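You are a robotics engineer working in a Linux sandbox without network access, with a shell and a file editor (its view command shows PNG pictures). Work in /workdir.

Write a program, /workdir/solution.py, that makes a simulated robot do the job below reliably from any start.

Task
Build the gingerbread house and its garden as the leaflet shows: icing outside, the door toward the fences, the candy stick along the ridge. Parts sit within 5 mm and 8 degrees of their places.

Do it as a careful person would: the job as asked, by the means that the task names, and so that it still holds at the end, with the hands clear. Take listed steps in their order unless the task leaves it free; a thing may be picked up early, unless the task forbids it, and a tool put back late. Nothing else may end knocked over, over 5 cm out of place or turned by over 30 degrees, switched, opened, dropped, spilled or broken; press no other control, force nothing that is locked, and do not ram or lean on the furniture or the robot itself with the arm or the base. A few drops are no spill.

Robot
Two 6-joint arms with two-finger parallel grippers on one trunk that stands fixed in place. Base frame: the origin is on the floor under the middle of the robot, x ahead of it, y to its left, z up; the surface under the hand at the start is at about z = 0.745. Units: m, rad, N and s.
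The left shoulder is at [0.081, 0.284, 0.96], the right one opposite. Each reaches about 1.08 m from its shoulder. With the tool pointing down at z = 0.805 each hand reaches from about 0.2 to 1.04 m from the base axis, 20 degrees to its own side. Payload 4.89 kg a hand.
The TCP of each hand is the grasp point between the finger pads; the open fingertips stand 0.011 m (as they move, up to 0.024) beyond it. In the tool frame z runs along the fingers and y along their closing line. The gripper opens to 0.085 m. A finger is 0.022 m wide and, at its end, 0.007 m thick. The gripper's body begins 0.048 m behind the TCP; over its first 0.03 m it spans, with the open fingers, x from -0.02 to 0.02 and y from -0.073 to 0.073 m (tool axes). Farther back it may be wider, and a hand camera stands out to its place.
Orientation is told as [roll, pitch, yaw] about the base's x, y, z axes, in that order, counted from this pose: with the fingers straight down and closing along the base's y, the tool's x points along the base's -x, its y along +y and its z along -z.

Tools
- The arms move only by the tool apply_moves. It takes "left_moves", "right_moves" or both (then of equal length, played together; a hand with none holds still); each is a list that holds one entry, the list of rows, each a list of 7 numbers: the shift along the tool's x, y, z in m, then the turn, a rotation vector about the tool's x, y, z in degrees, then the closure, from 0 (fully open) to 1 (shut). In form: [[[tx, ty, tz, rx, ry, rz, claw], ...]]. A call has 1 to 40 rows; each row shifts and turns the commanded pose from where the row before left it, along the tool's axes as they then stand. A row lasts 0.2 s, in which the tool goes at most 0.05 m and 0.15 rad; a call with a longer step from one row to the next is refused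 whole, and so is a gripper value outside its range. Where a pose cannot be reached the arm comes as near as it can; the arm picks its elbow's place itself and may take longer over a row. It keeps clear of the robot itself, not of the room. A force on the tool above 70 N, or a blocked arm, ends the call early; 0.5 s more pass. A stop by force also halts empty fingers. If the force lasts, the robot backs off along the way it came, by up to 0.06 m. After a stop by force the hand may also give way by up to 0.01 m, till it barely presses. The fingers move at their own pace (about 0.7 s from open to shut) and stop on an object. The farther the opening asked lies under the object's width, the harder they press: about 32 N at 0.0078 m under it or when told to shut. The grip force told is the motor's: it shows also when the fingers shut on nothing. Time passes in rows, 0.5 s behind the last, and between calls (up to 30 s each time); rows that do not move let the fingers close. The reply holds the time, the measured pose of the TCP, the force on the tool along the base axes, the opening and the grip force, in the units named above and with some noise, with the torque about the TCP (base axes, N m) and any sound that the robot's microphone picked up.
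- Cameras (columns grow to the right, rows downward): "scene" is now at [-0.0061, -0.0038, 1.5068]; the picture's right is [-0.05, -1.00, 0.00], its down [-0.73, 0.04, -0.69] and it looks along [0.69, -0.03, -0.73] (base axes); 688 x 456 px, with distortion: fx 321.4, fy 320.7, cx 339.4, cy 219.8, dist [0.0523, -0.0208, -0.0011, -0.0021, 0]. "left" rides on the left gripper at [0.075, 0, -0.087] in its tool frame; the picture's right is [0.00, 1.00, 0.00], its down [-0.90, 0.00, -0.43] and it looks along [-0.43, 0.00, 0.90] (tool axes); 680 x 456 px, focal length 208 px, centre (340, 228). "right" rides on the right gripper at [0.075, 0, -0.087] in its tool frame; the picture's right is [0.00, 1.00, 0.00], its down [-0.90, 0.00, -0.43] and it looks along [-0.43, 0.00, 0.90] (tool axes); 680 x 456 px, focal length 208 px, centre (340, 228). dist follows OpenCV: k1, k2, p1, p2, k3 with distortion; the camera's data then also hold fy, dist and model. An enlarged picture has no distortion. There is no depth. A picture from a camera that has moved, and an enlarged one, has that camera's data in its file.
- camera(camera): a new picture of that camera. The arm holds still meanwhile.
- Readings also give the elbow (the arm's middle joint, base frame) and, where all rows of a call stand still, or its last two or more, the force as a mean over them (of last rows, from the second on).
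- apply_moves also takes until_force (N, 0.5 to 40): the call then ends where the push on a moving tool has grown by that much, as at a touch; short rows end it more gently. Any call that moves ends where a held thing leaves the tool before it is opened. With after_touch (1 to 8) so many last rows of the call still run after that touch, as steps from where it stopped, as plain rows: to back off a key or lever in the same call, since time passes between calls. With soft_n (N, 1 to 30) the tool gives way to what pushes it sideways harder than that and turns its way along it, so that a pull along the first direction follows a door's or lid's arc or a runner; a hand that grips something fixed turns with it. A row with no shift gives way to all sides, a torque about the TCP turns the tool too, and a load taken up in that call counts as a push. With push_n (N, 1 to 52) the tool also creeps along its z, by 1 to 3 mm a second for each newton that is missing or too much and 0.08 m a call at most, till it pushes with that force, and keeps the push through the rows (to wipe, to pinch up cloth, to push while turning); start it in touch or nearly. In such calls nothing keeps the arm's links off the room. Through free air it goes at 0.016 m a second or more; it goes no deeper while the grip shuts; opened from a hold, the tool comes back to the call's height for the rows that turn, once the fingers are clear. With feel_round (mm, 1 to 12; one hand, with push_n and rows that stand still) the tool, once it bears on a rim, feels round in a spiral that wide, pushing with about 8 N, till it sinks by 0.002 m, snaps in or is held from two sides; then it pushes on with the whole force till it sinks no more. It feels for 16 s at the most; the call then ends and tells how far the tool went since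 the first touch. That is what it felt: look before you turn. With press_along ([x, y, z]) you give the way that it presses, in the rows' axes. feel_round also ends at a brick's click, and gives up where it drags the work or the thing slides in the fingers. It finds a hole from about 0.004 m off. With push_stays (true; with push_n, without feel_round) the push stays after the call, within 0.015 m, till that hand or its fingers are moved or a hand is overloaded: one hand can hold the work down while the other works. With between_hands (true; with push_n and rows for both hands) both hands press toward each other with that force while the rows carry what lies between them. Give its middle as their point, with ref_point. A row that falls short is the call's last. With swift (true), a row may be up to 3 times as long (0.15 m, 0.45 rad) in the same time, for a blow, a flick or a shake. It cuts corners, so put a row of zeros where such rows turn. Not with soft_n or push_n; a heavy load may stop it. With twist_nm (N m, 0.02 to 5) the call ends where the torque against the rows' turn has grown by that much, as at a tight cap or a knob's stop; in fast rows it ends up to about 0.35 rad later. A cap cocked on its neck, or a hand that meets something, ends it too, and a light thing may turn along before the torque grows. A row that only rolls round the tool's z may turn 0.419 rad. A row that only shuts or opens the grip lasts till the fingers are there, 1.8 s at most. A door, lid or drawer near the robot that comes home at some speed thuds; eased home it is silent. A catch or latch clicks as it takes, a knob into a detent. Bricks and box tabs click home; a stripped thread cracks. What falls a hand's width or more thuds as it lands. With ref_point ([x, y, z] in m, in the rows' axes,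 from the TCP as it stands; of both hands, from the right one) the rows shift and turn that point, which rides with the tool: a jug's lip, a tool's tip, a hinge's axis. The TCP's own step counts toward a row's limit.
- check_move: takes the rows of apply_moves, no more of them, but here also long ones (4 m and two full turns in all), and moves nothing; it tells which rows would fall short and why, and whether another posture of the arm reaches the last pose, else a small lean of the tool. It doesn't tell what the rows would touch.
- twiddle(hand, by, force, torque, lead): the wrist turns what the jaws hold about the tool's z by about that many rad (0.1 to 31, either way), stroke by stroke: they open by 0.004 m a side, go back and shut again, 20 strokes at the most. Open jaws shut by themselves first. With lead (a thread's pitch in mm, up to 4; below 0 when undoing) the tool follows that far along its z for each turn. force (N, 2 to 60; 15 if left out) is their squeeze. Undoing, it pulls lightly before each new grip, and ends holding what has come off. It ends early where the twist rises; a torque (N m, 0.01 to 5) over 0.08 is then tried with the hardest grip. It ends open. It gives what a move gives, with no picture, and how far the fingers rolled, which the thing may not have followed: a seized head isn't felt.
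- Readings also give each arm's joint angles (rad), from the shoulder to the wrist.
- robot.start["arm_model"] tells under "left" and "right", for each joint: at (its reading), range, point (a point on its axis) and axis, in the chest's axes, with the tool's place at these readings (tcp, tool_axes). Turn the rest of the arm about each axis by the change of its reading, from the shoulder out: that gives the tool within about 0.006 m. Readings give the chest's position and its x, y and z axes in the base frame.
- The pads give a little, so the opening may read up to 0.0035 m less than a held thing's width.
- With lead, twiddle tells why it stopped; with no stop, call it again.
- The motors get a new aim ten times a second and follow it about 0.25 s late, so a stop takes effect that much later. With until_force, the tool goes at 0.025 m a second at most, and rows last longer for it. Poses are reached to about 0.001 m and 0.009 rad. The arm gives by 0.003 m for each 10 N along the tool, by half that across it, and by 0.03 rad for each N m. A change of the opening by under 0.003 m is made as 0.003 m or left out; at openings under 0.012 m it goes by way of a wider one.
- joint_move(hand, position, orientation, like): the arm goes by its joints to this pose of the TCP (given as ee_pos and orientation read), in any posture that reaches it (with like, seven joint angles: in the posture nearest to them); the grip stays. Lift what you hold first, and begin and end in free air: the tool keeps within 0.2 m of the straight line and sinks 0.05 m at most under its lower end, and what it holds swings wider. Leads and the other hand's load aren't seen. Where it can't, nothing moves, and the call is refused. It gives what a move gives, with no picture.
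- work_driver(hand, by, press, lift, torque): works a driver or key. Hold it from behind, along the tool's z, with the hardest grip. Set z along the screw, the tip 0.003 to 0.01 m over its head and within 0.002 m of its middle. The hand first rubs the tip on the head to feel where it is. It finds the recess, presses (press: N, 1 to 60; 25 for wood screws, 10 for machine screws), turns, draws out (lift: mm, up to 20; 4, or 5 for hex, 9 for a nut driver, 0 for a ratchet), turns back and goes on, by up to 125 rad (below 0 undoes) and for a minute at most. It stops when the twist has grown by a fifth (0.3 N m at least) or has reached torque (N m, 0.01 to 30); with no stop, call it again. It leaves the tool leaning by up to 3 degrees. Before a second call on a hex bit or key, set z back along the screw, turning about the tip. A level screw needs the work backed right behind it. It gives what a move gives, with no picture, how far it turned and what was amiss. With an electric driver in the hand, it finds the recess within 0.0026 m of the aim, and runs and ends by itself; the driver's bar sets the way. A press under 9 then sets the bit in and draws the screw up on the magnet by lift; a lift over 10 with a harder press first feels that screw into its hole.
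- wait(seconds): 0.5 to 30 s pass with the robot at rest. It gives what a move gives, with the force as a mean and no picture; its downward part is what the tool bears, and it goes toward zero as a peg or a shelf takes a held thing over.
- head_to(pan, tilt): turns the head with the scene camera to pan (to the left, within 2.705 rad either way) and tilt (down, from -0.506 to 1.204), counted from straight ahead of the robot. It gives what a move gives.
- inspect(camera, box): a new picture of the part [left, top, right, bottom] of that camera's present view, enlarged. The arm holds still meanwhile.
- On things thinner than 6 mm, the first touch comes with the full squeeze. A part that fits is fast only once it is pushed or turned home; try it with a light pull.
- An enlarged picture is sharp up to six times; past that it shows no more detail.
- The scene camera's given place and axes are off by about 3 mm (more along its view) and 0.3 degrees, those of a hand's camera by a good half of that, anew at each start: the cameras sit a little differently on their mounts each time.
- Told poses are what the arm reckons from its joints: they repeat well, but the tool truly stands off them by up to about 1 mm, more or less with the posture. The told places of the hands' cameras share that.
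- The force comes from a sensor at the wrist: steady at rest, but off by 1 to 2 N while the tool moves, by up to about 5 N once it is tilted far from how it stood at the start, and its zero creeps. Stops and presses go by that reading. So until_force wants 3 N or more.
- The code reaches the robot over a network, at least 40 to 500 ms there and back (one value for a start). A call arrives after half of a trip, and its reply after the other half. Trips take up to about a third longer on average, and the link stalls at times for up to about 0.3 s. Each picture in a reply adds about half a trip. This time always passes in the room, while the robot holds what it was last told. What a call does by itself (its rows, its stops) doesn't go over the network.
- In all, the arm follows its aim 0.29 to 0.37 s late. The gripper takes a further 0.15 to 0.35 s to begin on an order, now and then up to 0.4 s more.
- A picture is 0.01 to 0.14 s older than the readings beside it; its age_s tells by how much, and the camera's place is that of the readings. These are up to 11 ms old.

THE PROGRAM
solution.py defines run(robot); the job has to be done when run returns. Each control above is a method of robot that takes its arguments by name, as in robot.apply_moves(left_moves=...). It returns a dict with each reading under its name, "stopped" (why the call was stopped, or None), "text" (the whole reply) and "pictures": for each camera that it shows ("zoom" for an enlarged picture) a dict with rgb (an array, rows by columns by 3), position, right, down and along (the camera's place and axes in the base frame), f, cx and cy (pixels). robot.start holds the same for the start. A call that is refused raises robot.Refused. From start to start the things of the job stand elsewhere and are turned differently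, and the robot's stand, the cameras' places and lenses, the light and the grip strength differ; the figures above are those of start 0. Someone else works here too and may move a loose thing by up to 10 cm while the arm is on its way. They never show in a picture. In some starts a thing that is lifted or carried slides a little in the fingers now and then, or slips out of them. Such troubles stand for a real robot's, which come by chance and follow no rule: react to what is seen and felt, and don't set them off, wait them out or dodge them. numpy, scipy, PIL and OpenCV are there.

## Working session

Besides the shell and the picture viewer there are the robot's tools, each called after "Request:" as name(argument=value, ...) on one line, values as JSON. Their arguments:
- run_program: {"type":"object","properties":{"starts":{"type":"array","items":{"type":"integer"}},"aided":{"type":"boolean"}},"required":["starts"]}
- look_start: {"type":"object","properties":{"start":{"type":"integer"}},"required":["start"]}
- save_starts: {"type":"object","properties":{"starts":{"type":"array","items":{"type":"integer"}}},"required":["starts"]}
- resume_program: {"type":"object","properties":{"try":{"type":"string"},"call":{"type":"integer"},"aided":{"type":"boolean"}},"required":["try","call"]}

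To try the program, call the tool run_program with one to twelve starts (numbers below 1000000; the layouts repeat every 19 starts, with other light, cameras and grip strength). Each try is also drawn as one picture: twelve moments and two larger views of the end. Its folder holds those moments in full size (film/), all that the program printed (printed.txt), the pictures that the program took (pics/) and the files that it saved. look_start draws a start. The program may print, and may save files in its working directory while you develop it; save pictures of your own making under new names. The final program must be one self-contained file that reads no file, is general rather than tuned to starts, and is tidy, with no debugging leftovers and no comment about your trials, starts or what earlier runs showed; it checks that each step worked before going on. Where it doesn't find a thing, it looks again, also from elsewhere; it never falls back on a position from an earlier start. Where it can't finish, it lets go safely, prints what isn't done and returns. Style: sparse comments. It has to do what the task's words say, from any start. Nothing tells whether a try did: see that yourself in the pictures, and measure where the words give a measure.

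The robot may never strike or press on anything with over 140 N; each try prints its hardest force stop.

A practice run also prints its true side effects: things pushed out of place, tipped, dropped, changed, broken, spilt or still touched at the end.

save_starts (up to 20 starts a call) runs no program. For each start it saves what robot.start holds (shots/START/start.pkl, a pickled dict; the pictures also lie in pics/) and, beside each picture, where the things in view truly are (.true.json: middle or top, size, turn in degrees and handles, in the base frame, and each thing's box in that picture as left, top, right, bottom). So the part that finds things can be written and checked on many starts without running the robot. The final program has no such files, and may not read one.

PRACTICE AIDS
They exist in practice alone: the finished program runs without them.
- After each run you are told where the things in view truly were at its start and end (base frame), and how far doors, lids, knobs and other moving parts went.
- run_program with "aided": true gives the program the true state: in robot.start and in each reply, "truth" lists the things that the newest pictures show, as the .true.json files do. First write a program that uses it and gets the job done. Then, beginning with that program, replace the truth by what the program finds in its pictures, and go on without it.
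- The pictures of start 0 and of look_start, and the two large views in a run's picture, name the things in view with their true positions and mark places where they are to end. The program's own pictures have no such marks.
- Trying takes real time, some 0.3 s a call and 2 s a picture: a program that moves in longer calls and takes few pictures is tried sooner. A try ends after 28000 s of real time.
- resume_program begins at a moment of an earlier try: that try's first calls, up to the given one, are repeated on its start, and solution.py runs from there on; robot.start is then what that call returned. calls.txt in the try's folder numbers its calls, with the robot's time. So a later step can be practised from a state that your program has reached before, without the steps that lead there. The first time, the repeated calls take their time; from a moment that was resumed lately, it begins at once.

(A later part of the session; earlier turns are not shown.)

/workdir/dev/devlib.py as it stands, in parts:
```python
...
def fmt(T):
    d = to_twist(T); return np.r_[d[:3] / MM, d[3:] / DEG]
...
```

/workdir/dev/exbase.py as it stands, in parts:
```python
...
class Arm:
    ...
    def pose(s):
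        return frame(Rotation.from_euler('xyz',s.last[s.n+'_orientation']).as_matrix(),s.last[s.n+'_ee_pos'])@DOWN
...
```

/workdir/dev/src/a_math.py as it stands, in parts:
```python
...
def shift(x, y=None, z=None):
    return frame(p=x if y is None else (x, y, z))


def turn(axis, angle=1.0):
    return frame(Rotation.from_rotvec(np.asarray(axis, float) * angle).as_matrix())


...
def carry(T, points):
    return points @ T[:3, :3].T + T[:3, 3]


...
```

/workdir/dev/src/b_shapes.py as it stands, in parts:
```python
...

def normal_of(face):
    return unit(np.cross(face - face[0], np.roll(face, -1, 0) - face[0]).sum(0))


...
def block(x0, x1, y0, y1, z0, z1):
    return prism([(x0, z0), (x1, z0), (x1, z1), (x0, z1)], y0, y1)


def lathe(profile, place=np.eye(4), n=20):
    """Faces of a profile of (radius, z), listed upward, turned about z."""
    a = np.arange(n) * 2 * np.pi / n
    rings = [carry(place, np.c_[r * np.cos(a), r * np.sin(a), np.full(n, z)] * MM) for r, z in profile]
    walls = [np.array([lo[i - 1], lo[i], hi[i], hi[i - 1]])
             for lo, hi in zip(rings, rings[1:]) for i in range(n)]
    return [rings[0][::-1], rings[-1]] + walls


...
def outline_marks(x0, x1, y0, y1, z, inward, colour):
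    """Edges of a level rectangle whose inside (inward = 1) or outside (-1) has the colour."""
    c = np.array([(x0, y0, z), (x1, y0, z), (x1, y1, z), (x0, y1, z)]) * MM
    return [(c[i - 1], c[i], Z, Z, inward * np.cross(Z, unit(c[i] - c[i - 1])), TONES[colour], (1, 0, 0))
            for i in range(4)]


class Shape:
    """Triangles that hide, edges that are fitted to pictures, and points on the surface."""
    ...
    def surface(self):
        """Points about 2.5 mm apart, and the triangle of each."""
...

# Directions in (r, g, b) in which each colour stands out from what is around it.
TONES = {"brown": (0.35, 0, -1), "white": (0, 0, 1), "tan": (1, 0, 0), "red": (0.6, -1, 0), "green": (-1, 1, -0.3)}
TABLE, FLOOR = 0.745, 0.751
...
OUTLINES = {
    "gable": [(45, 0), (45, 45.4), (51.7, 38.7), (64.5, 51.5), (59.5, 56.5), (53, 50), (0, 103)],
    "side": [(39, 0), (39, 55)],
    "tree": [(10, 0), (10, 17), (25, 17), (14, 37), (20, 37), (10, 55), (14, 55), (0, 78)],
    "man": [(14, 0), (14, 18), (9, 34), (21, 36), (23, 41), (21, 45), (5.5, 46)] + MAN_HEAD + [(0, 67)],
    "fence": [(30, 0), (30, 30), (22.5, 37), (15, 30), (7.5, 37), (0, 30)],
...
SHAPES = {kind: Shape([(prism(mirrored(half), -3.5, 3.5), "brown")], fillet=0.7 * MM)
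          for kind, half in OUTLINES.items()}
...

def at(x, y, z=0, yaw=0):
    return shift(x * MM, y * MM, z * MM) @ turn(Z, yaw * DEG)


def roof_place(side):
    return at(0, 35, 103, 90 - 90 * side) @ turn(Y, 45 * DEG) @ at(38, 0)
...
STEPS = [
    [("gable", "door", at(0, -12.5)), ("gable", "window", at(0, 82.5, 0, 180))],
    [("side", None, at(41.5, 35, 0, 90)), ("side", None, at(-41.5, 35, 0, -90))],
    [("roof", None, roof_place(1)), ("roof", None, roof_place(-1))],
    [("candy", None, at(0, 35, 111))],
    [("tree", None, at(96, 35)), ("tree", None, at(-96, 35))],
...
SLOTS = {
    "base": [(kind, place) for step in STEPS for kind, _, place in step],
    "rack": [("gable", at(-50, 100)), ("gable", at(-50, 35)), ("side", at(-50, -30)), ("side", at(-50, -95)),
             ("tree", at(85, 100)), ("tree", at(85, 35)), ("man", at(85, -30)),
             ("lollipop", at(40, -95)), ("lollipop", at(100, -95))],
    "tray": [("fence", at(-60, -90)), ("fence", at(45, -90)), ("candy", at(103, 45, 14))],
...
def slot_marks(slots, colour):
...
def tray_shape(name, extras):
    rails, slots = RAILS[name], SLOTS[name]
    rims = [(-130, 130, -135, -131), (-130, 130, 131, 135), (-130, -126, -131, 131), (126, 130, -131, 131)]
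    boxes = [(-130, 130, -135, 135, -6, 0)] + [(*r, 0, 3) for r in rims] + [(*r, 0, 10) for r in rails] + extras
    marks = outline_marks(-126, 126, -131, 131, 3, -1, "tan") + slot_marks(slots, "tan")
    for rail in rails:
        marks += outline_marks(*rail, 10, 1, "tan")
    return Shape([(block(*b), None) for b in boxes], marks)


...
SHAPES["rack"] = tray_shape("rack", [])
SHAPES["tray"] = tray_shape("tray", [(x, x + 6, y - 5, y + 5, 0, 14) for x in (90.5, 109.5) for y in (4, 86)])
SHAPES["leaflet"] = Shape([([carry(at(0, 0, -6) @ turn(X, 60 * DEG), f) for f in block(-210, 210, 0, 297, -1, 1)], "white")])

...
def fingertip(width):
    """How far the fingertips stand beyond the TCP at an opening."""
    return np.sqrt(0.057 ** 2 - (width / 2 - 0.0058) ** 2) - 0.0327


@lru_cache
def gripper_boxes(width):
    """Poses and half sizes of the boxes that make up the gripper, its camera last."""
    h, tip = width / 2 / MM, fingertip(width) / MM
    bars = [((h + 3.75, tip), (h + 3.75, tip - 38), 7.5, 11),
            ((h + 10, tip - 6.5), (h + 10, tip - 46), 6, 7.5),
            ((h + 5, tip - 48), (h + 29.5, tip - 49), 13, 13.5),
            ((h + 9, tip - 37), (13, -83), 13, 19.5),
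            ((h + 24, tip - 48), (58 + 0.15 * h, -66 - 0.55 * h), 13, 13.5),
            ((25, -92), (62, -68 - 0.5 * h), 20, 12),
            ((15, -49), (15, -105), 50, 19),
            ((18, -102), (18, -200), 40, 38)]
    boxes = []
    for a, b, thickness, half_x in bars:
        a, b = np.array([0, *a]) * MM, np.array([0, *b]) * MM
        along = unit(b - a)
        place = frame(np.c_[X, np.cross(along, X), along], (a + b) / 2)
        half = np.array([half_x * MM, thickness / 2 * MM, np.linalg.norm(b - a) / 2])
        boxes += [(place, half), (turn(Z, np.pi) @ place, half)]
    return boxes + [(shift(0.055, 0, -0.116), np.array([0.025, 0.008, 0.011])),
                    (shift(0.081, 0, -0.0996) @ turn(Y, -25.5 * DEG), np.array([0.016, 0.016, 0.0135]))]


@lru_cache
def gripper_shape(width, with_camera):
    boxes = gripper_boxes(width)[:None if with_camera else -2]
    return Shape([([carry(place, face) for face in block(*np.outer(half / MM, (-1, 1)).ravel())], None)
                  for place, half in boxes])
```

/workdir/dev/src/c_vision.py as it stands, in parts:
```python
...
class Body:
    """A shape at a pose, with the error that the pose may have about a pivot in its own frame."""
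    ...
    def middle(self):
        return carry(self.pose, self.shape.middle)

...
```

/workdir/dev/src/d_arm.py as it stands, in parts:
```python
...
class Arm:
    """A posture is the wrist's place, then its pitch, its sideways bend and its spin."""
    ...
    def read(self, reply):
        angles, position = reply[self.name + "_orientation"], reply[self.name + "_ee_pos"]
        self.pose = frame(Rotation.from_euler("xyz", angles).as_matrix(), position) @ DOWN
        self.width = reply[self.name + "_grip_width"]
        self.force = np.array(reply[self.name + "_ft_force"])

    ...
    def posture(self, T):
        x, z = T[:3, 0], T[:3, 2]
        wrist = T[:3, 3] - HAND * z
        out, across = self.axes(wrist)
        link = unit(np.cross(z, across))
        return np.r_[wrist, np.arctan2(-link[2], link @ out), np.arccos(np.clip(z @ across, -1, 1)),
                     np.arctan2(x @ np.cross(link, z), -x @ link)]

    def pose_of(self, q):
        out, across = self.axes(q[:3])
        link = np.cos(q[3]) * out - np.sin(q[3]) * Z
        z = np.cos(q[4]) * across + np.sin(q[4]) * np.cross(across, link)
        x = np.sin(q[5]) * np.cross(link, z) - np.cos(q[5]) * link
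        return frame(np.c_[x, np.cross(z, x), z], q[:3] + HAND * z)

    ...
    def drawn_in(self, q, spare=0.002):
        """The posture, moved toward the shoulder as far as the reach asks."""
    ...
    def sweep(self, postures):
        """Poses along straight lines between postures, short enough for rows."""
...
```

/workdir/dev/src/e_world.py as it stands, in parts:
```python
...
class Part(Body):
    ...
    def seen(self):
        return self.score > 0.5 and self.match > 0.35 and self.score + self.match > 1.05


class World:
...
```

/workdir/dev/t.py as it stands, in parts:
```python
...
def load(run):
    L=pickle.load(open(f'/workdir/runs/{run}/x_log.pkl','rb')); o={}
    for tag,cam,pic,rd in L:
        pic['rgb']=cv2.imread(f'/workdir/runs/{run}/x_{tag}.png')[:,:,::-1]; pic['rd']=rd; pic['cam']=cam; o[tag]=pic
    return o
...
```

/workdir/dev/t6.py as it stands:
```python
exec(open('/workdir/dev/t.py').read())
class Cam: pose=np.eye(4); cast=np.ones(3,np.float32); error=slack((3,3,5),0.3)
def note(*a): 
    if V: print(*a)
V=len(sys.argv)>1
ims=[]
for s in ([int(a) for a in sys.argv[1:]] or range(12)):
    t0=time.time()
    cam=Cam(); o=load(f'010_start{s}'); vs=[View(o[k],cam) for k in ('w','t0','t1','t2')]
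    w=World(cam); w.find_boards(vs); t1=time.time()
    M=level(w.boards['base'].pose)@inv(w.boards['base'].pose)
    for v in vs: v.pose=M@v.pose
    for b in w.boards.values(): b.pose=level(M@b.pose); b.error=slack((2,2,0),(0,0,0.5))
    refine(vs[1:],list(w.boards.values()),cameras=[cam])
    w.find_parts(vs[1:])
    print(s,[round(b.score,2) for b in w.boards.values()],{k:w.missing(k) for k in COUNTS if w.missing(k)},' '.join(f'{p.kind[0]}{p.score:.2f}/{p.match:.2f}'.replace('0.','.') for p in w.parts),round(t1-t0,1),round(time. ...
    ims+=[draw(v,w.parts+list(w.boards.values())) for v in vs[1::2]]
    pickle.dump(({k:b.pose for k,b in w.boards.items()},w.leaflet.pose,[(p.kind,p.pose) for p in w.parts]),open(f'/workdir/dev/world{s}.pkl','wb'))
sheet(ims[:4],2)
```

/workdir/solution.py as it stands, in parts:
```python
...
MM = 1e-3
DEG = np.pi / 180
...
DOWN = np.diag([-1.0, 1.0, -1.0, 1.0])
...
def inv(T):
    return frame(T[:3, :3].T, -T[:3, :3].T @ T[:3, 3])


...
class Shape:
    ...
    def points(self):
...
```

View /workdir/v/a.png

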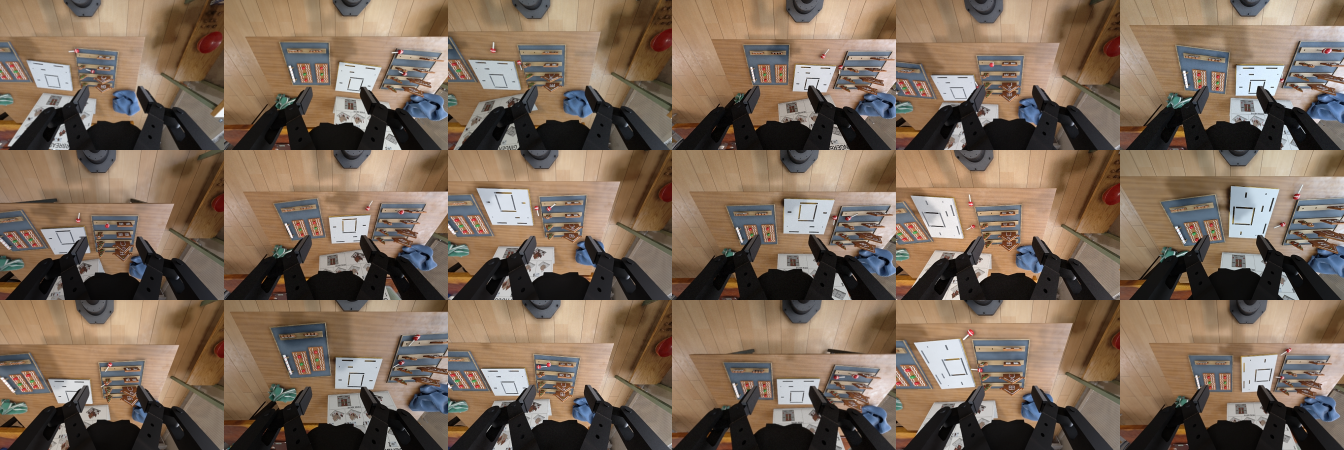

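```bash
cd /workdir; python3 - <<'E'
f='dev/src/e_world.py'; s=open(f).read()
s=s.replace("return self.score > 0.5 and self.match > 0.35 and self.score + self.match > 1.05","return bool(self.score > 0.5 and self.match > 0.35 and self.score + self.match > 1.05)")
open(f,'w').write(s)
E
python3 dev/t6.py 0 | tail -22; python3 dev/t6.py
```

```text
slot rack lollipop 0.07 0.09 60
slot rack lollipop 0.0 0.08 44
slot rack side 1.0 0.64 59
slot rack man 0.92 0.71 124
slot rack side 0.69 0.63 59
slot rack tree 0.75 0.59 110
slot rack gable 0.76 0.77 107
slot rack tree 0.77 0.61 92
slot rack gable 0.76 0.77 123
slot tray fence 0.98 0.54 58
slot tray fence 0.98 0.51 100
slot tray candy 1.0 0.77 33
slot base lollipop 0.0 0.48 37
slot base lollipop 0.0 0.48 51
slot base roof 0.08 0.01 124
slot base roof 0.12 0.01 112
loose roof [ 916.87 -494.48  754.84] [-0.01  0.01  1.  ] 0.22 0.32 110
loose roof [ 709.4  -368.44  762.62] [0.01 0.01 1.  ] 0.71 0.78 254
loose roof [ 709.63 -263.73  762.65] [0.01 0.01 1.  ] 0.77 0.72 328
loose lollipop [584.59 149.14 757.92] [-0.33  0.92  0.21] 0.97 0.88 64
loose lollipop [704.64 226.54 759.61] [0.24 0.97 0.11] 0.97 0.87 38
0 [np.float64(1.0), np.float64(0.76), np.float64(0.85)] {} s1.00/.64 m.92/.71 s.69/.63 t.75/.59 g.76/.77 t.77/.61 g.76/.77 f.98/.54 f.98/.51 c1.00/.77 r.71/.78 r.77/.72 l.97/.88 l.97/.87 1.9 3.6
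0 [np.float64(1.0), np.float64(0.76), np.float64(0.85)] {} s1.00/.64 m.92/.71 s.69/.63 t.75/.59 g.76/.77 t.77/.61 g.76/.77 f.98/.54 f.98/.51 c1.00/.77 r.71/.78 r.77/.72 l.97/.88 l.97/.87 1.8 3.5
1 [np.float64(1.0), np.float64(0.77), np.float64(0.85)] {} s.90/.66 m.84/.73 s.95/.63 t.82/.59 g.79/.75 t.80/.61 g.75/.78 f1.00/.51 f1.00/.50 c.97/.78 r.69/.80 r.75/.80 l.89/.82 l.88/.82 1.8 4.3
2 [np.float64(1.0), np.float64(0.76), np.float64(0.91)] {} l.87/.80 s.90/.63 m.86/.72 s.64/.64 t.78/.59 g.81/.76 t.78/.60 g.75/.77 f1.00/.50 f.98/.51 c1.00/.77 r.75/.74 r.86/.70 l.94/.75 1.6 2.6
3 [np.float64(1.0), np.float64(0.72), np.float64(0.87)] {} s.80/.62 l.90/.83 s.64/.65 m.87/.68 g.84/.74 t.76/.55 g.80/.71 t.75/.57 f1.00/.43 f1.00/.41 c.97/.74 r.85/.77 r.72/.78 l.94/.78 1.5 3.6
4 [np.float64(1.0), np.float64(0.76), np.float64(0.84)] {} s.92/.61 s.64/.61 m.84/.68 g.77/.74 t.77/.56 g.73/.73 t.76/.58 f.98/.44 f.93/.43 c.97/.81 r.68/.75 r.75/.76 l.82/.88 l.97/.80 1.6 3.2
5 [np.float64(1.0), np.float64(0.75), np.float64(0.82)] {} s.95/.64 s.63/.64 m.92/.70 g.74/.77 t.78/.60 g.82/.76 t.81/.64 f.99/.49 f1.00/.50 c.97/.76 r.74/.76 r.80/.76 l.92/.76 l.91/.76 1.7 3.0
6 [np.float64(1.0), np.float64(0.75), np.float64(0.85)] {'lollipop': 1} s.85/.60 s.61/.61 m.81/.71 g.77/.72 t.72/.55 g.73/.73 t.77/.57 f1.00/.44 f.95/.44 c1.00/.80 r.69/.77 r.72/.76 l.83/.85 1.6 2.9
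7 [np.float64(1.0), np.float64(0.72), np.float64(0.9)] {'gable': 1, 'fence': 1} l.88/.82 s.93/.60 m.87/.64 s.67/.59 t.60/.54 t.69/.56 g.59/.66 f.91/.37 c1.00/.84 r.71/.76 r.76/.75 l.97/.87 1.5 12.9
8 [np.float64(1.0), np.float64(0.77), np.float64(0.84)] {} s.89/.62 m.89/.70 s.69/.62 t.75/.56 g.79/.75 t.82/.59 g.74/.75 f1.00/.45 f.98/.47 c.97/.84 r.71/.76 r.77/.68 l.75/.87 l.94/.87 1.7 3.3
9 [np.float64(1.0), np.float64(0.72), np.float64(0.9)] {} s.88/.61 s.64/.62 m.83/.66 g.85/.72 t.65/.53 g.78/.67 t.69/.55 f.88/.35 f.95/.39 c1.00/.80 r.69/.74 r.78/.71 l.94/.83 l.94/.83 1.6 3.2
10 [np.float64(1.0), np.float64(0.77), np.float64(0.84)] {'lollipop': 1} s.89/.65 s.63/.65 m.78/.73 g.81/.73 t.78/.57 g.76/.76 t.78/.59 f1.00/.46 f1.00/.48 c.97/.79 r.71/.77 r.76/.74 l.95/.82 1.5 2.6
11 [np.float64(1.0), np.float64(0.75), np.float64(0.9)] {} s.90/.60 l.87/.83 s.63/.62 m.86/.64 g.80/.72 t.73/.55 g.74/.71 t.74/.55 f.97/.37 f.98/.41 c1.00/.84 r.71/.75 r.78/.71 l.78/.80 1.6 2.9
```

View /workdir/v/a.png

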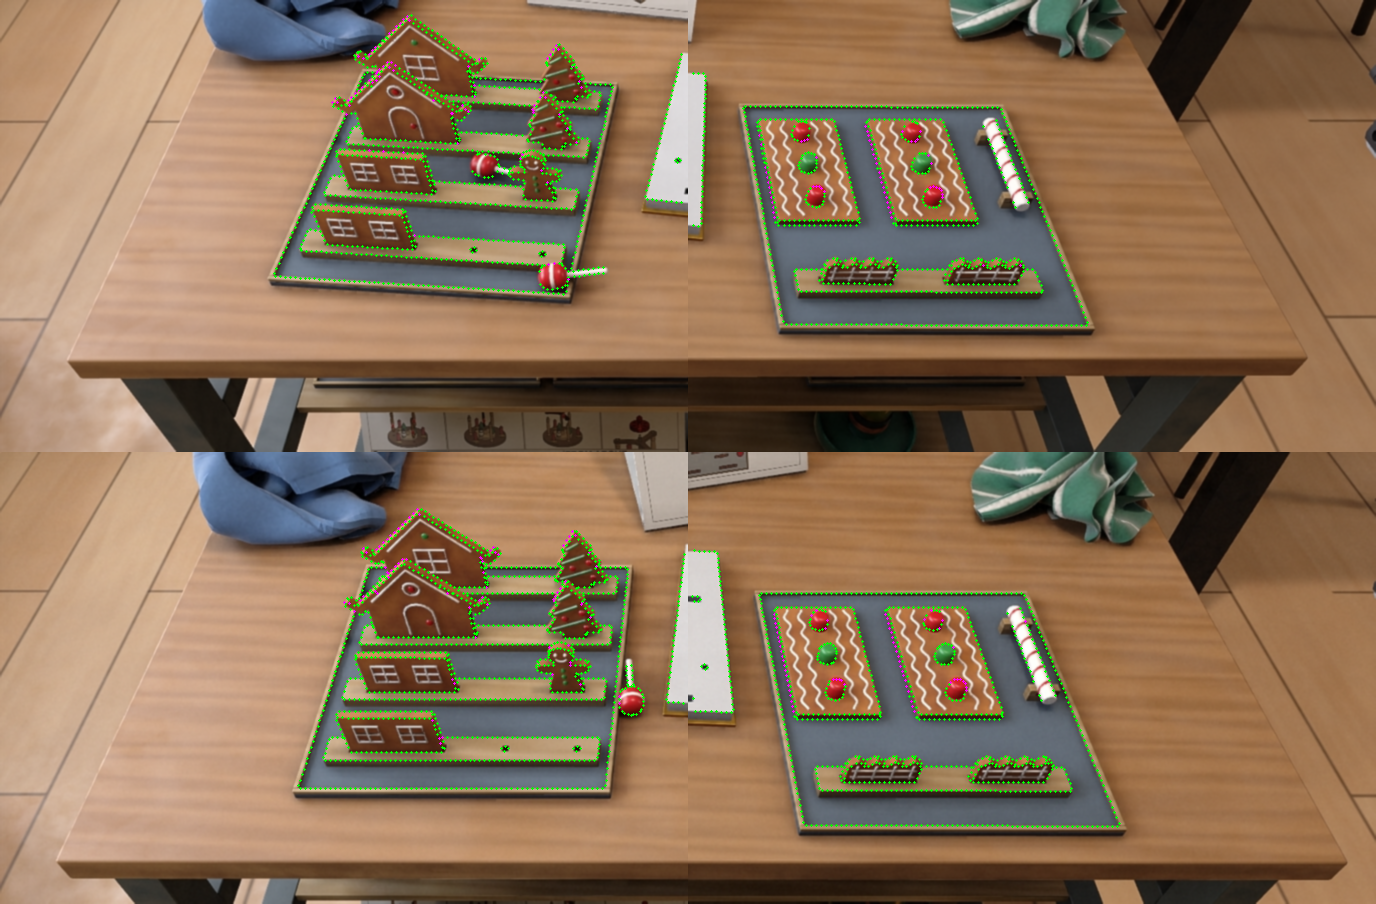

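```bash
cd /workdir; python3 - <<'E'
f='dev/src/b_shapes.py'; s=open(f).read()
s=s.replace('''def lathe(''','''def box(x0, x1, y0, y1, z0, z1):
    """Pose and half sizes."""
    return at((x0 + x1) / 2, (y0 + y1) / 2, (z0 + z1) / 2), np.array([x1 - x0, y1 - y0, z1 - z0]) * MM / 2


def box_gap(points, boxes):
    """The least distance from the points to the boxes."""
    gaps = [np.linalg.norm(np.maximum(abs(carry(inv(place), points)) - half, 0), axis=1).min(initial=1)
            for place, half in boxes]
    return min(gaps)


def lathe(''')
s=s.replace('''def at(x, y, z=0, yaw=0):
    return shift(x * MM, y * MM, z * MM) @ turn(Z, yaw * DEG)


''','')
s=s.replace('''def normal_of(face):''','''def at(x, y, z=0, yaw=0):
    return shift(x * MM, y * MM, z * MM) @ turn(Z, yaw * DEG)


def normal_of(face):''')
s=s.replace('''# Directions in (r, g, b)''','''def boxy(boxes, marks=(), colour=None):
    shape = Shape([([carry(place, face) for face in block(*np.outer(half / MM, (-1, 1)).ravel())], colour)
                   for place, half in boxes], marks)
    shape.boxes = boxes
    return shape


# Directions in (r, g, b)''')
s=s.replace("return Shape([(block(*b), None) for b in boxes], marks)","return boxy([box(*sides) for sides in boxes], marks)")
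s=s.replace('''SHAPES["base"] = Shape([(block(-126.4, 126.4, -101.3, 101.3, 0, 10), None), (block(-130, 130, -105, 105, -6, 0), None)],
                       outline_marks(-126.4, 126.4, -101.3, 101.3, 10, 1, "white")
                       + slot_marks(SLOTS["base"], "white"))''','''SHAPES["base"] = boxy([box(-126.4, 126.4, -101.3, 101.3, 0, 10), box(-130, 130, -105, 105, -6, 0)],
                      outline_marks(-126.4, 126.4, -101.3, 101.3, 10, 1, "white") + slot_marks(SLOTS["base"], "white"))''')
i=s.index('SHAPES["leaflet"]'); j=s.index('\n',i)
s=s[:i]+'''SHAPES["leaflet"] = boxy([(at(0, 0, -6) @ turn(X, 60 * DEG) @ at(0, 148.5), np.array([210, 148.5, 1]) * MM)], (), "white")'''+s[j:]
i=s.index('''    boxes = gripper_boxes(width)[:None''')
s=s[:i]+'''    return boxy(gripper_boxes(width)[:None if with_camera else -2])\n'''
s=s.replace("@lru_cache\ndef gripper_boxes","def gripper_boxes").replace("def gripper_shape(width, with_camera):","def gripper_shape(width, with_camera=True):")
open(f,'w').write(s)
E
cat > dev/src/f_plan.py <<'E'


# ---------------------------------------------------------------- grasps and ways

class Grasp:
    """The tool's pose in the part's frame, and the openings to come, to hold and to let go with."""

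    def __init__(self, tool, width, approach, squeeze, release, cost):
        self.tool, self.width, self.cost = tool, width * MM, cost
        self.approach, self.squeeze, self.release = approach * MM, squeeze * MM, release * MM


def pinch(centre, width, tilt, flip, depth=None):
    """The tool over a contact (z up, y the closing line); the pads end at the given depth under it."""
    aside, beyond = 0.0, 10.0
    if depth is not None:
        lean = abs(tilt) * DEG
        aside = (11 - depth / np.sqrt(2)) * min(abs(tilt) / 45, 1)
        beyond = (depth - (11 - aside) * np.sin(lean)) / np.cos(lean)
    tip = at(-np.sign(tilt) * aside, 0, fingertip(width * MM) / MM - beyond)
    return centre @ turn(Y, tilt * DEG) @ tip @ DOWN @ turn(Z, flip * DEG)


def upright(T):
    return T[2, 2] > 0.85


def grasps(part):
    kind, flips = part.kind, (0, 180)
    if kind in OUTLINES:
        height = {"gable": 83, "side": 45, "tree": 59, "man": 55, "fence": 29}[kind]
        return [Grasp(pinch(at(x, 0, height), 7, tilt, flip), 7, 24, 0, release, abs(x) / 10 + abs(tilt) / 15 + extra)
                for x in {"side": (0, -12, 12), "fence": (0, -10, 10)}.get(kind, (0,))
                for tilt in (0, -15, 15, -30, 30, -42, 42) for flip in flips
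                for release, extra in ((16, 0), (11, 1))]
    if kind == "roof":
        return [Grasp(pinch(at(0, 0, 14, yaw), 15.3, tilt, flip, 5.3), 15.3, 28, 11, 23, abs(tilt) / 10 + extra)
                for yaw, tilts, extra in ((90, (0,), 0), (0, (0, -15, 15, -30, 30, -45, 45), 1))
                for tilt in tilts for flip in flips]
    if kind == "candy":
        return [Grasp(pinch(at(0, y, 0, 90), 12, tilt, flip, 3 + abs(tilt) / 15), 12, 24, 6, 20,
                      abs(y) / 5 + abs(tilt) / 10)
                for y in (0, -10, 10) for tilt in (0, -15, 15, -30, 30) for flip in flips]
    head = at(0, 0, 46)
    if upright(part.pose):
        return [Grasp(pinch(head @ at(0, 0, 0, yaw), 21, tilt, flip, 8), 21, 34, 15, 30, tilt / 20)
                for yaw in range(0, 360, 30) for tilt in (0, 20, 40) for flip in flips]
    level_head = head @ turn(Z, np.arctan2(part.pose[2, 1], part.pose[2, 0]))
    return [Grasp(pinch(level_head @ turn(Z, roll * DEG) @ turn(Y, np.pi / 2), 21, tilt, flip, depth), 21, approach,
                  15, 30, abs(roll) / 15 + (8 - depth) * (0.3 - tilt / 50) + (34 - approach) / 5)
            for roll, depth in ((0, 8), (0, 5.5), (15, 4.5), (-15, 4.5), (20, 2.5), (-20, 2.5))
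            for tilt in (0, -20, -35, -45, -55) for flip in flips for approach in (34, 28)]


def likenesses(kind, place):
    """The poses in which a part looks the same as at this place."""
    if kind == "lollipop":
        return [place @ at(0, 0, 0, yaw) for yaw in range(0, 360, 15)]
    return [place] if kind in ("gable", "side") else [place, place @ at(0, 0, 0, 180)]


def raised(T, height):
    return shift(0, 0, height) @ T


def lowest(T, opening, hold=None, load=None):
    corners = gripper_shape(opening).corners
    if load:
        corners = np.vstack([corners, carry(hold, load.shape.corners)])
    return carry(T, corners)[:, 2].min()


class Room:
    """What the arms have to keep clear of while one part is handled."""

    def __init__(self, world, part=None):
        others = [other for other in world.parts if other is not part]
        self.points = np.vstack([np.zeros((0, 3))] + [carry(p.pose, p.shape.surface[0]) for p in others])
        self.boxes = [(board.pose @ place, half) for board in world.boards.values() for place, half in board.shape.boxes]
        self.leaflet = [(world.leaflet.pose @ place, half + 0.012) for place, half in world.leaflet.shape.boxes]
        self.top = max([part.corners[:, 2].max() for part in world.parts if part.board] + [FLOOR + 0.06])

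    def clearance(self, arm, T, opening, hold=None, load=None):
        """The gap between the hand at T and the things, up to 15 mm."""
        hand = gripper_shape(opening)
        boxes = hand.boxes + ([(hold @ shift(load.shape.middle), load.shape.half)] if load else [])
        corners = carry(T, hand.corners)
        if load:
            corners = np.vstack([corners, carry(T @ hold, load.shape.surface[0][::10])])
        low, high = corners.min(0) - 0.015, corners.max(0) + 0.015
        near = self.points[((self.points > low) & (self.points < high)).all(1)]
        balls = arm.balls(T)
        gaps = [0.015, box_gap(carry(inv(T), near), boxes), box_gap(corners, self.leaflet),
                box_gap(balls[:, :3], self.leaflet) - 0.05, balls[:, 2].min() - 0.05 - TABLE - 0.015]
        if balls[:, 2].min() < self.top + 0.065 and len(self.points):
            gaps.append(np.linalg.norm(self.points[::5, None] - balls[-16:, :3], axis=2).min() - 0.055)
        if low[2] < FLOOR + 0.014:
            skin = carry(T, hand.surface[0])
            skin = skin[skin[:, 2] < FLOOR + 0.03]
            gaps += [box_gap(skin, self.boxes), skin[:, 2].min(initial=1) - TABLE]
        return min(gaps)

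    def route(self, arm, start, end, opening, hold=None, load=None):
        """Rows from one pose to another: up, across over everything, and down. None if there is no way."""

        def aloft(q):
            lack = self.top + 0.022 - lowest(arm.pose_of(q), opening, hold, load)
            return arm.drawn_in(q + np.r_[0, 0, max(lack, 0), 0, 0, 0])

        def column(T):
            q = arm.posture(T)
            rise = aloft(q)[2] - q[2]
            return [q] + [arm.drawn_in(q + np.r_[0, 0, h, 0, 0, 0]) for h in np.linspace(0, rise, int(rise / 0.02) + 2)[1:]]

        up, down = column(start), column(end)
        shares = np.linspace(0, 1, 7)[1:-1]
        for inward in (0, 0.08, 0.2):
            across = [aloft(up[-1] + (down[-1] - up[-1]) * t - np.r_[inward * np.sin(np.pi * t), np.zeros(5)])
                      for t in shares]
            poses = arm.sweep(up + across + down[::-1])
            if all(arm.spare(T) > -0.004 and self.clearance(arm, T, opening, hold, load) > 0.8 * MM for T in poses):
                return poses
        return None


HOVER = {"roof": 0.014, "candy": 0.014}


def hover_over_pick(part, grasp):
    """How far over its grasp the hand is clear of the part."""
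    T = part.pose @ grasp.tool
    return max(part.corners[:, 2].max() + 0.012 - lowest(T, grasp.approach), 0.02)


class Plan:
    def __init__(self, arm, part, grasp, place, cost):
        self.arm, self.part, self.grasp, self.place, self.cost = arm, part, grasp, place, cost


def strain(arm, T, rise):
    """The cost of a pose for its lean and for want of reach; infinite where it cannot be taken."""
    spare = min(arm.spare(T), arm.spare(raised(T, rise)))
    return np.inf if spare < 0 else (np.arccos(min(-T[2, 2], 1)) / (35 * DEG)) ** 2 + max(1 - spare / 0.02, 0) * 2


def crowding(gap_size):
    return np.inf if gap_size < 0.9 * MM else 3 * max(1 - gap_size / (5 * MM), 0) ** 2


def best_plan(world, arms, part, places):
    """The cheapest arm, grasp and place (of several alike) for moving a part, with free ways."""
    room, rise = Room(world, part), HOVER.get(part.kind, 0.016)
    drafts = []
    for grasp in grasps(part):
        for arm in arms:
            cost = grasp.cost + strain(arm, part.pose @ grasp.tool, hover_over_pick(part, grasp))
            if cost < np.inf:
                drafts += [Plan(arm, part, grasp, place, cost + strain(arm, place @ grasp.tool, rise)) for place in places]
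    at_pick, plans = {}, []
    for plan in sorted(drafts, key=lambda plan: plan.cost):
        if plan.cost == np.inf or len(plans) >= 6 and plan.cost > sorted(p.cost for p in plans)[2]:
            break
        arm, grasp = plan.arm, plan.grasp
        if (arm, grasp) not in at_pick:
            at_pick[arm, grasp] = crowding(room.clearance(arm, part.pose @ grasp.tool, grasp.approach))
        plan.cost += at_pick[arm, grasp]
        if plan.cost < np.inf:
            plan.cost += crowding(room.clearance(arm, plan.place @ grasp.tool, grasp.release))
            plans += [plan] * bool(plan.cost < np.inf)
    for plan in sorted(plans, key=lambda plan: plan.cost)[:12]:
        arm, grasp = plan.arm, plan.grasp
        pick, put = part.pose @ grasp.tool, plan.place @ grasp.tool
        if (room.route(arm, raised(pick, 0.016), raised(put, rise), grasp.width, inv(grasp.tool), part)
                and room.route(arm, put, arm.home, grasp.release) and room.route(arm, arm.home, pick, grasp.approach)):
            return plan
    return None
E
cat > dev/t7.py <<'E'
exec(open('/workdir/dev/t.py').read())
class Rb: pass
rb=Rb(); rb.start=pickle.load(open('/workdir/shots/0/start.pkl','rb'))
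arms=[Arm(rb,n) for n in ('left','right')]
import json
def truth(s):
    th={}
    for f in glob.glob(f'/workdir/shots/{s}/pics/*.true.json'):
        for t in json.load(open(f))['things']: th[(t['name'],tuple(t['centre']))]=t
    return list(th.values())
for s in [int(a) for a in sys.argv[1:]] or range(19):
    w=World(None); th=truth(s); P=lambda t:shift(*t['centre'][:2],FLOOR)@turn(Z,t['yaw']*DEG)
    get=lambda n:[t for t in th if n in t['name']]
    w.boards={'base':Body(SHAPES['base'],P(get('house base')[0])),'rack':Body(SHAPES['rack'],P(get('door')[0])@at(50,-35)),'tray':Body(SHAPES['tray'],P(get('candy')[0])@at(-103,-45))}
    b=w.boards['base']
    w.parts=[Part(k,w.boards[n].pose@p,w.boards[n]) for n in ('rack','tray') for k,p in SLOTS[n] if k!='lollipop']+[Part('roof',P(t)) for t in get('gingerbread roof')]
    if s<12:
        B,L,ps=pickle.load(open(f'/workdir/dev/world{s}.pkl','rb')); M=b.pose@inv(B['base'])
        w.leaflet=Body(SHAPES['leaflet'],M@L)
        for k,p in ps:
            if k=='lollipop':
                p=M@p; t=min(get('lolli'),key=lambda t:np.linalg.norm(t['centre']-carry(p,np.array([0,0,0.029]))))
                p=shift(t['centre']-carry(p,np.array([0,0,0.029])))@p; w.parts.append(Part(k,p))
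    else: w.leaflet=Body(SHAPES['leaflet'],shift(max(0.89,b.corners[:,0].max()+0.045),b.pose[1,3],FLOOR)@at(0,0,0,-90))
    out=[]; t0=time.time()
    for step in STEPS:
        for kind,mark,place in step:
            c=[p for p in w.parts if p.kind==kind and p.goal is None]
            if mark: c=[max(c,key=lambda p:p.middle[0]*(1 if mark=='window' else -1))]
            if not c: continue
            plans=[best_plan(w,arms,p,likenesses(kind,b.pose@place)) for p in c]
            pl=min([p for p in plans if p],key=lambda p:p.cost,default=None); part=pl.part if pl else c[0]
            lean=lambda T:np.arccos(min(1,-T[2,2]))/DEG
            out.append(f'{kind[0]}:'+(f'{pl.arm.name[0].upper()}{lean(part.pose@pl.grasp.tool):.0f}/{lean(pl.place@pl.grasp.tool):.0f}({pl.cost:.0f})' if pl else 'NONE'))
            part.pose,part.board,part.goal=b.pose@place,b,1
    print(s,' '.join(out),round(time.time()-t0),flush=True)
E
timeout 550 python3 dev/t7.py
```

```text
0 g:L0/0(0) g:L15/15(1) s:L0/0(0) s:L0/0(0) r:R0/45(2) r:R30/15(5) c:R0/0(0) t:R0/0(1) t:L0/0(0) m:L30/30(6) l:R8/70(7) l:NONE f:L0/0(1) f:R0/0(0) 8
1 g:L0/0(0) g:L0/0(0) s:L0/0(0) s:L0/0(0) r:R0/45(2) r:R15/30(3) c:R0/0(0) t:L0/0(0) t:L0/0(0) m:L30/30(6) l:R34/55(11) l:NONE f:L0/0(1) f:R0/0(0) 14
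2 g:L0/0(0) g:L0/0(0) s:L0/0(0) s:L0/0(0) r:R0/45(2) r:R15/30(4) c:R0/0(0) t:R0/0(0) t:L0/0(0) m:R30/30(6) l:L0/0(0) l:NONE f:L0/0(1) f:R0/0(0) 7
3 g:L0/0(0) g:L0/0(0) s:L0/0(0) s:L0/0(0) r:R0/45(2) r:R0/45(2) c:R0/0(0) t:L0/0(0) t:R0/0(0) m:L30/30(6) l:L0/0(0) l:NONE f:R0/0(1) f:R0/0(0) 16
4 g:L0/0(0) g:L0/0(0) s:L0/0(0) s:L0/0(0) r:R0/45(2) r:R0/45(2) c:R0/0(0) t:L0/0(0) t:L0/0(0) m:L30/30(6) l:L35/55(11) l:NONE f:L0/0(1) f:R0/0(0) 13
5 g:L0/0(0) g:L0/0(0) s:L0/0(0) s:L0/0(0) r:L0/45(2) r:R0/45(3) c:R0/0(0) t:L0/0(0) t:L0/0(0) m:L30/30(6) l:L43/45(3) l:L44/45(3) f:L0/0(1) f:R0/0(0) 8
6 g:L0/0(0) g:L15/15(1) s:R0/0(0) s:L0/0(0) r:R0/45(2) r:L15/30(3) c:R0/0(0) t:R0/0(0) t:L0/0(0) m:R30/30(6) l:R30/55(4) f:L0/0(1) f:R0/0(0) 6
7 g:L0/0(0) g:L15/15(2) s:R0/0(0) s:L0/0(0) r:R0/45(2) r:R0/45(2) c:R0/0(0) t:R0/0(0) t:L0/0(0) m:R30/30(6) l:R0/0(0) l:NONE f:R0/0(1) f:R0/0(0) 9
8 g:L0/0(0) g:L0/0(0) s:L0/0(0) s:L0/0(0) r:L15/30(3) r:R0/45(2) c:R0/0(0) t:L0/0(0) t:L0/0(0) m:R30/30(6) l:R45/55(8) l:NONE f:L0/0(1) f:R0/0(0) 10
9 g:L0/0(0) g:L15/15(1) s:L0/0(0) s:R0/0(0) r:R0/45(2) r:R30/15(5) c:R0/0(0) t:L0/0(0) t:R0/0(0) m:L30/30(6) l:L43/45(3) l:L20/70(9) f:R0/0(1) f:R0/0(0) 10
10 g:L0/0(0) g:L0/0(0) s:L0/0(0) s:L0/0(0) r:R15/30(3) r:R0/45(2) c:R0/0(0) t:L0/0(0) t:L0/0(0) m:R30/30(6) l:R41/45(3) f:L0/0(1) f:R0/0(0) 5
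11 g:L0/0(0) g:L0/0(0) s:L0/0(0) s:L0/0(0) r:R0/45(2) r:R0/45(2) c:R0/0(0) t:L0/0(0) t:L0/0(0) m:L30/30(6) l:L1/0(0) l:L25/70(11) f:L0/0(1) f:R0/0(0) 11
12 g:L0/0(0) g:L15/15(1) s:L0/0(0) s:R0/0(0) r:R0/45(2) r:R15/30(5) c:R0/0(0) t:L0/0(0) t:R0/0(0) m:L30/30(6) f:R0/0(1) f:R0/0(0) 4
13 g:L0/0(0) g:L0/0(0) s:L0/0(0) s:L0/0(0) r:R30/15(5) r:R0/45(2) c:R0/0(0) t:R0/0(0) t:L0/0(0) m:R30/30(6) f:R0/0(1) f:R0/0(0) 4
14 g:R0/0(0) g:R15/15(1) s:R0/0(0) s:R0/0(0) r:R0/45(2) r:R0/45(2) c:R0/0(0) t:R0/0(0) t:L0/0(0) m:R30/30(6) f:R0/0(1) f:R0/0(0) 4
15 g:L0/0(0) g:L0/0(0) s:L0/0(0) s:L0/0(0) r:L30/15(5) r:R0/45(2) c:R0/0(0) t:L0/0(0) t:L0/0(0) m:R30/30(6) f:R0/0(1) f:R0/0(0) 4
16 g:L0/0(0) g:L0/0(0) s:L0/0(0) s:L0/0(0) r:R0/45(2) r:R15/30(3) c:R0/0(0) t:L0/0(0) t:L0/0(0) m:L30/30(6) f:L0/0(1) f:R0/0(0) 4
17 g:L0/0(0) g:L0/0(0) s:L0/0(0) s:L0/0(0) r:R0/45(2) r:R15/30(3) c:R0/0(0) t:L0/0(1) t:L0/0(0) m:R30/30(6) f:L0/0(1) f:R0/0(0) 4
18 g:L0/0(0) g:L0/0(0) s:L0/0(0) s:L0/0(0) r:R0/45(2) r:R15/30(3) c:R0/0(0) t:L0/0(0) t:L0/0(0) m:L30/30(6) f:L0/0(1) f:R0/0(0) 4
```

```bash
cd /workdir; cat > dev/t8.py <<'E'
src=open('/workdir/dev/t7.py').read().replace("            lean=lambda","""            if not pl:
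                room=Room(w,part); print(' part',fmt(part.pose),part.pose[:3,2])
                for arm in arms:
                    G=grasps(part); a=np.array([strain(arm,part.pose@g.tool,hover_over_pick(part,g)) for g in G]); c=np.array([room.clearance(arm,part.pose@g.tool,g.approach) if x<99 else -1 for g,x in zip(G,a)])
                    ok=[g for g,x in zip(G,c) if x>0.0009]
                    print(' ',arm.name,(a<99).sum(),len(ok),c.max(), sum(strain(arm,p@g.tool,0.016)<99 and room.clearance(arm,p@g.tool,g.release)>0.0009 for g in ok[:10] for p in likenesses(kind,b.pose@place)))
            lean=lambda""")
exec(src)
E
python3 dev/t8.py 0 1 2 3 4 7 8
```

```text
 part [694.75 193.1  758.89 -54.37  70.71  60.99] [0.25 0.96 0.11]
  left 120 0 3.935899093333514e-05 0
  right 16 0 0.0 0
0 g:L0/0(0) g:L15/15(1) s:L0/0(0) s:L0/0(0) r:R0/45(2) r:R30/15(5) c:R0/0(0) t:R0/0(1) t:L0/0(0) m:L30/30(6) l:R8/70(7) l:NONE f:L0/0(1) f:R0/0(0) 9
 part [504.56   0.52 759.32  22.82  94.68 -21.64] [ 0.88 -0.47 -0.11]
  left 72 5 0.003683334055850418 0
  right 118 7 0.003683334055850418 0
1 g:L0/0(0) g:L0/0(0) s:L0/0(0) s:L0/0(0) r:R0/45(2) r:R15/30(3) c:R0/0(0) t:L0/0(0) t:L0/0(0) m:L30/30(6) l:R34/55(11) l:NONE f:L0/0(1) f:R0/0(0) 17
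 part [677.77  79.46 754.89 -10.43  87.34   9.91] [0.97 0.23 0.04]
  left 80 0 0.0 0
  right 36 0 0.0 0
2 g:L0/0(0) g:L0/0(0) s:L0/0(0) s:L0/0(0) r:R0/45(2) r:R15/30(4) c:R0/0(0) t:R0/0(0) t:L0/0(0) m:R30/30(6) l:L0/0(0) l:NONE f:L0/0(1) f:R0/0(0) 8
 part [551.09   8.7  757.47  17.58  91.68 -16.69] [ 0.93 -0.37 -0.05]
  left 66 13 0.005169793560228508 0
  right 116 19 0.005169793560228508 0
3 g:L0/0(0) g:L0/0(0) s:L0/0(0) s:L0/0(0) r:R0/45(2) r:R0/45(2) c:R0/0(0) t:L0/0(0) t:R0/0(0) m:L30/30(6) l:L0/0(0) l:NONE f:R0/0(1) f:R0/0(0) 18
 part [ 632.65  116.04  754.08  119.02    8.79 -127.26] [-0.99 -0.14  0.07]
  left 120 8 0.0024254002302178668 0
  right 120 8 0.0024254002302178668 0
4 g:L0/0(0) g:L0/0(0) s:L0/0(0) s:L0/0(0) r:R0/45(2) r:R0/45(2) c:R0/0(0) t:L0/0(0) t:L0/0(0) m:L30/30(6) l:L35/55(11) l:NONE f:L0/0(1) f:R0/0(0) 15
 part [627.55 140.93 763.47  69.24  72.8  -65.81] [ 0.05 -1.   -0.05]
  left 120 0 0.0 0
  right 120 0 0.0 0
7 g:L0/0(0) g:L15/15(2) s:R0/0(0) s:L0/0(0) r:R0/45(2) r:R0/45(2) c:R0/0(0) t:R0/0(0) t:L0/0(0) m:R30/30(6) l:R0/0(0) l:NONE f:R0/0(1) f:R0/0(0) 10
 part [653.12  84.14 762.28 -65.5   72.24  64.76] [ 0.1   1.   -0.01]
  left 120 0 0.0 0
  right 48 0 0.0 0
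8 g:L0/0(0) g:L0/0(0) s:L0/0(0) s:L0/0(0) r:L15/30(3) r:R0/45(2) c:R0/0(0) t:L0/0(0) t:L0/0(0) m:R30/30(6) l:R45/55(8) l:NONE f:L0/0(1) f:R0/0(0) 12
```

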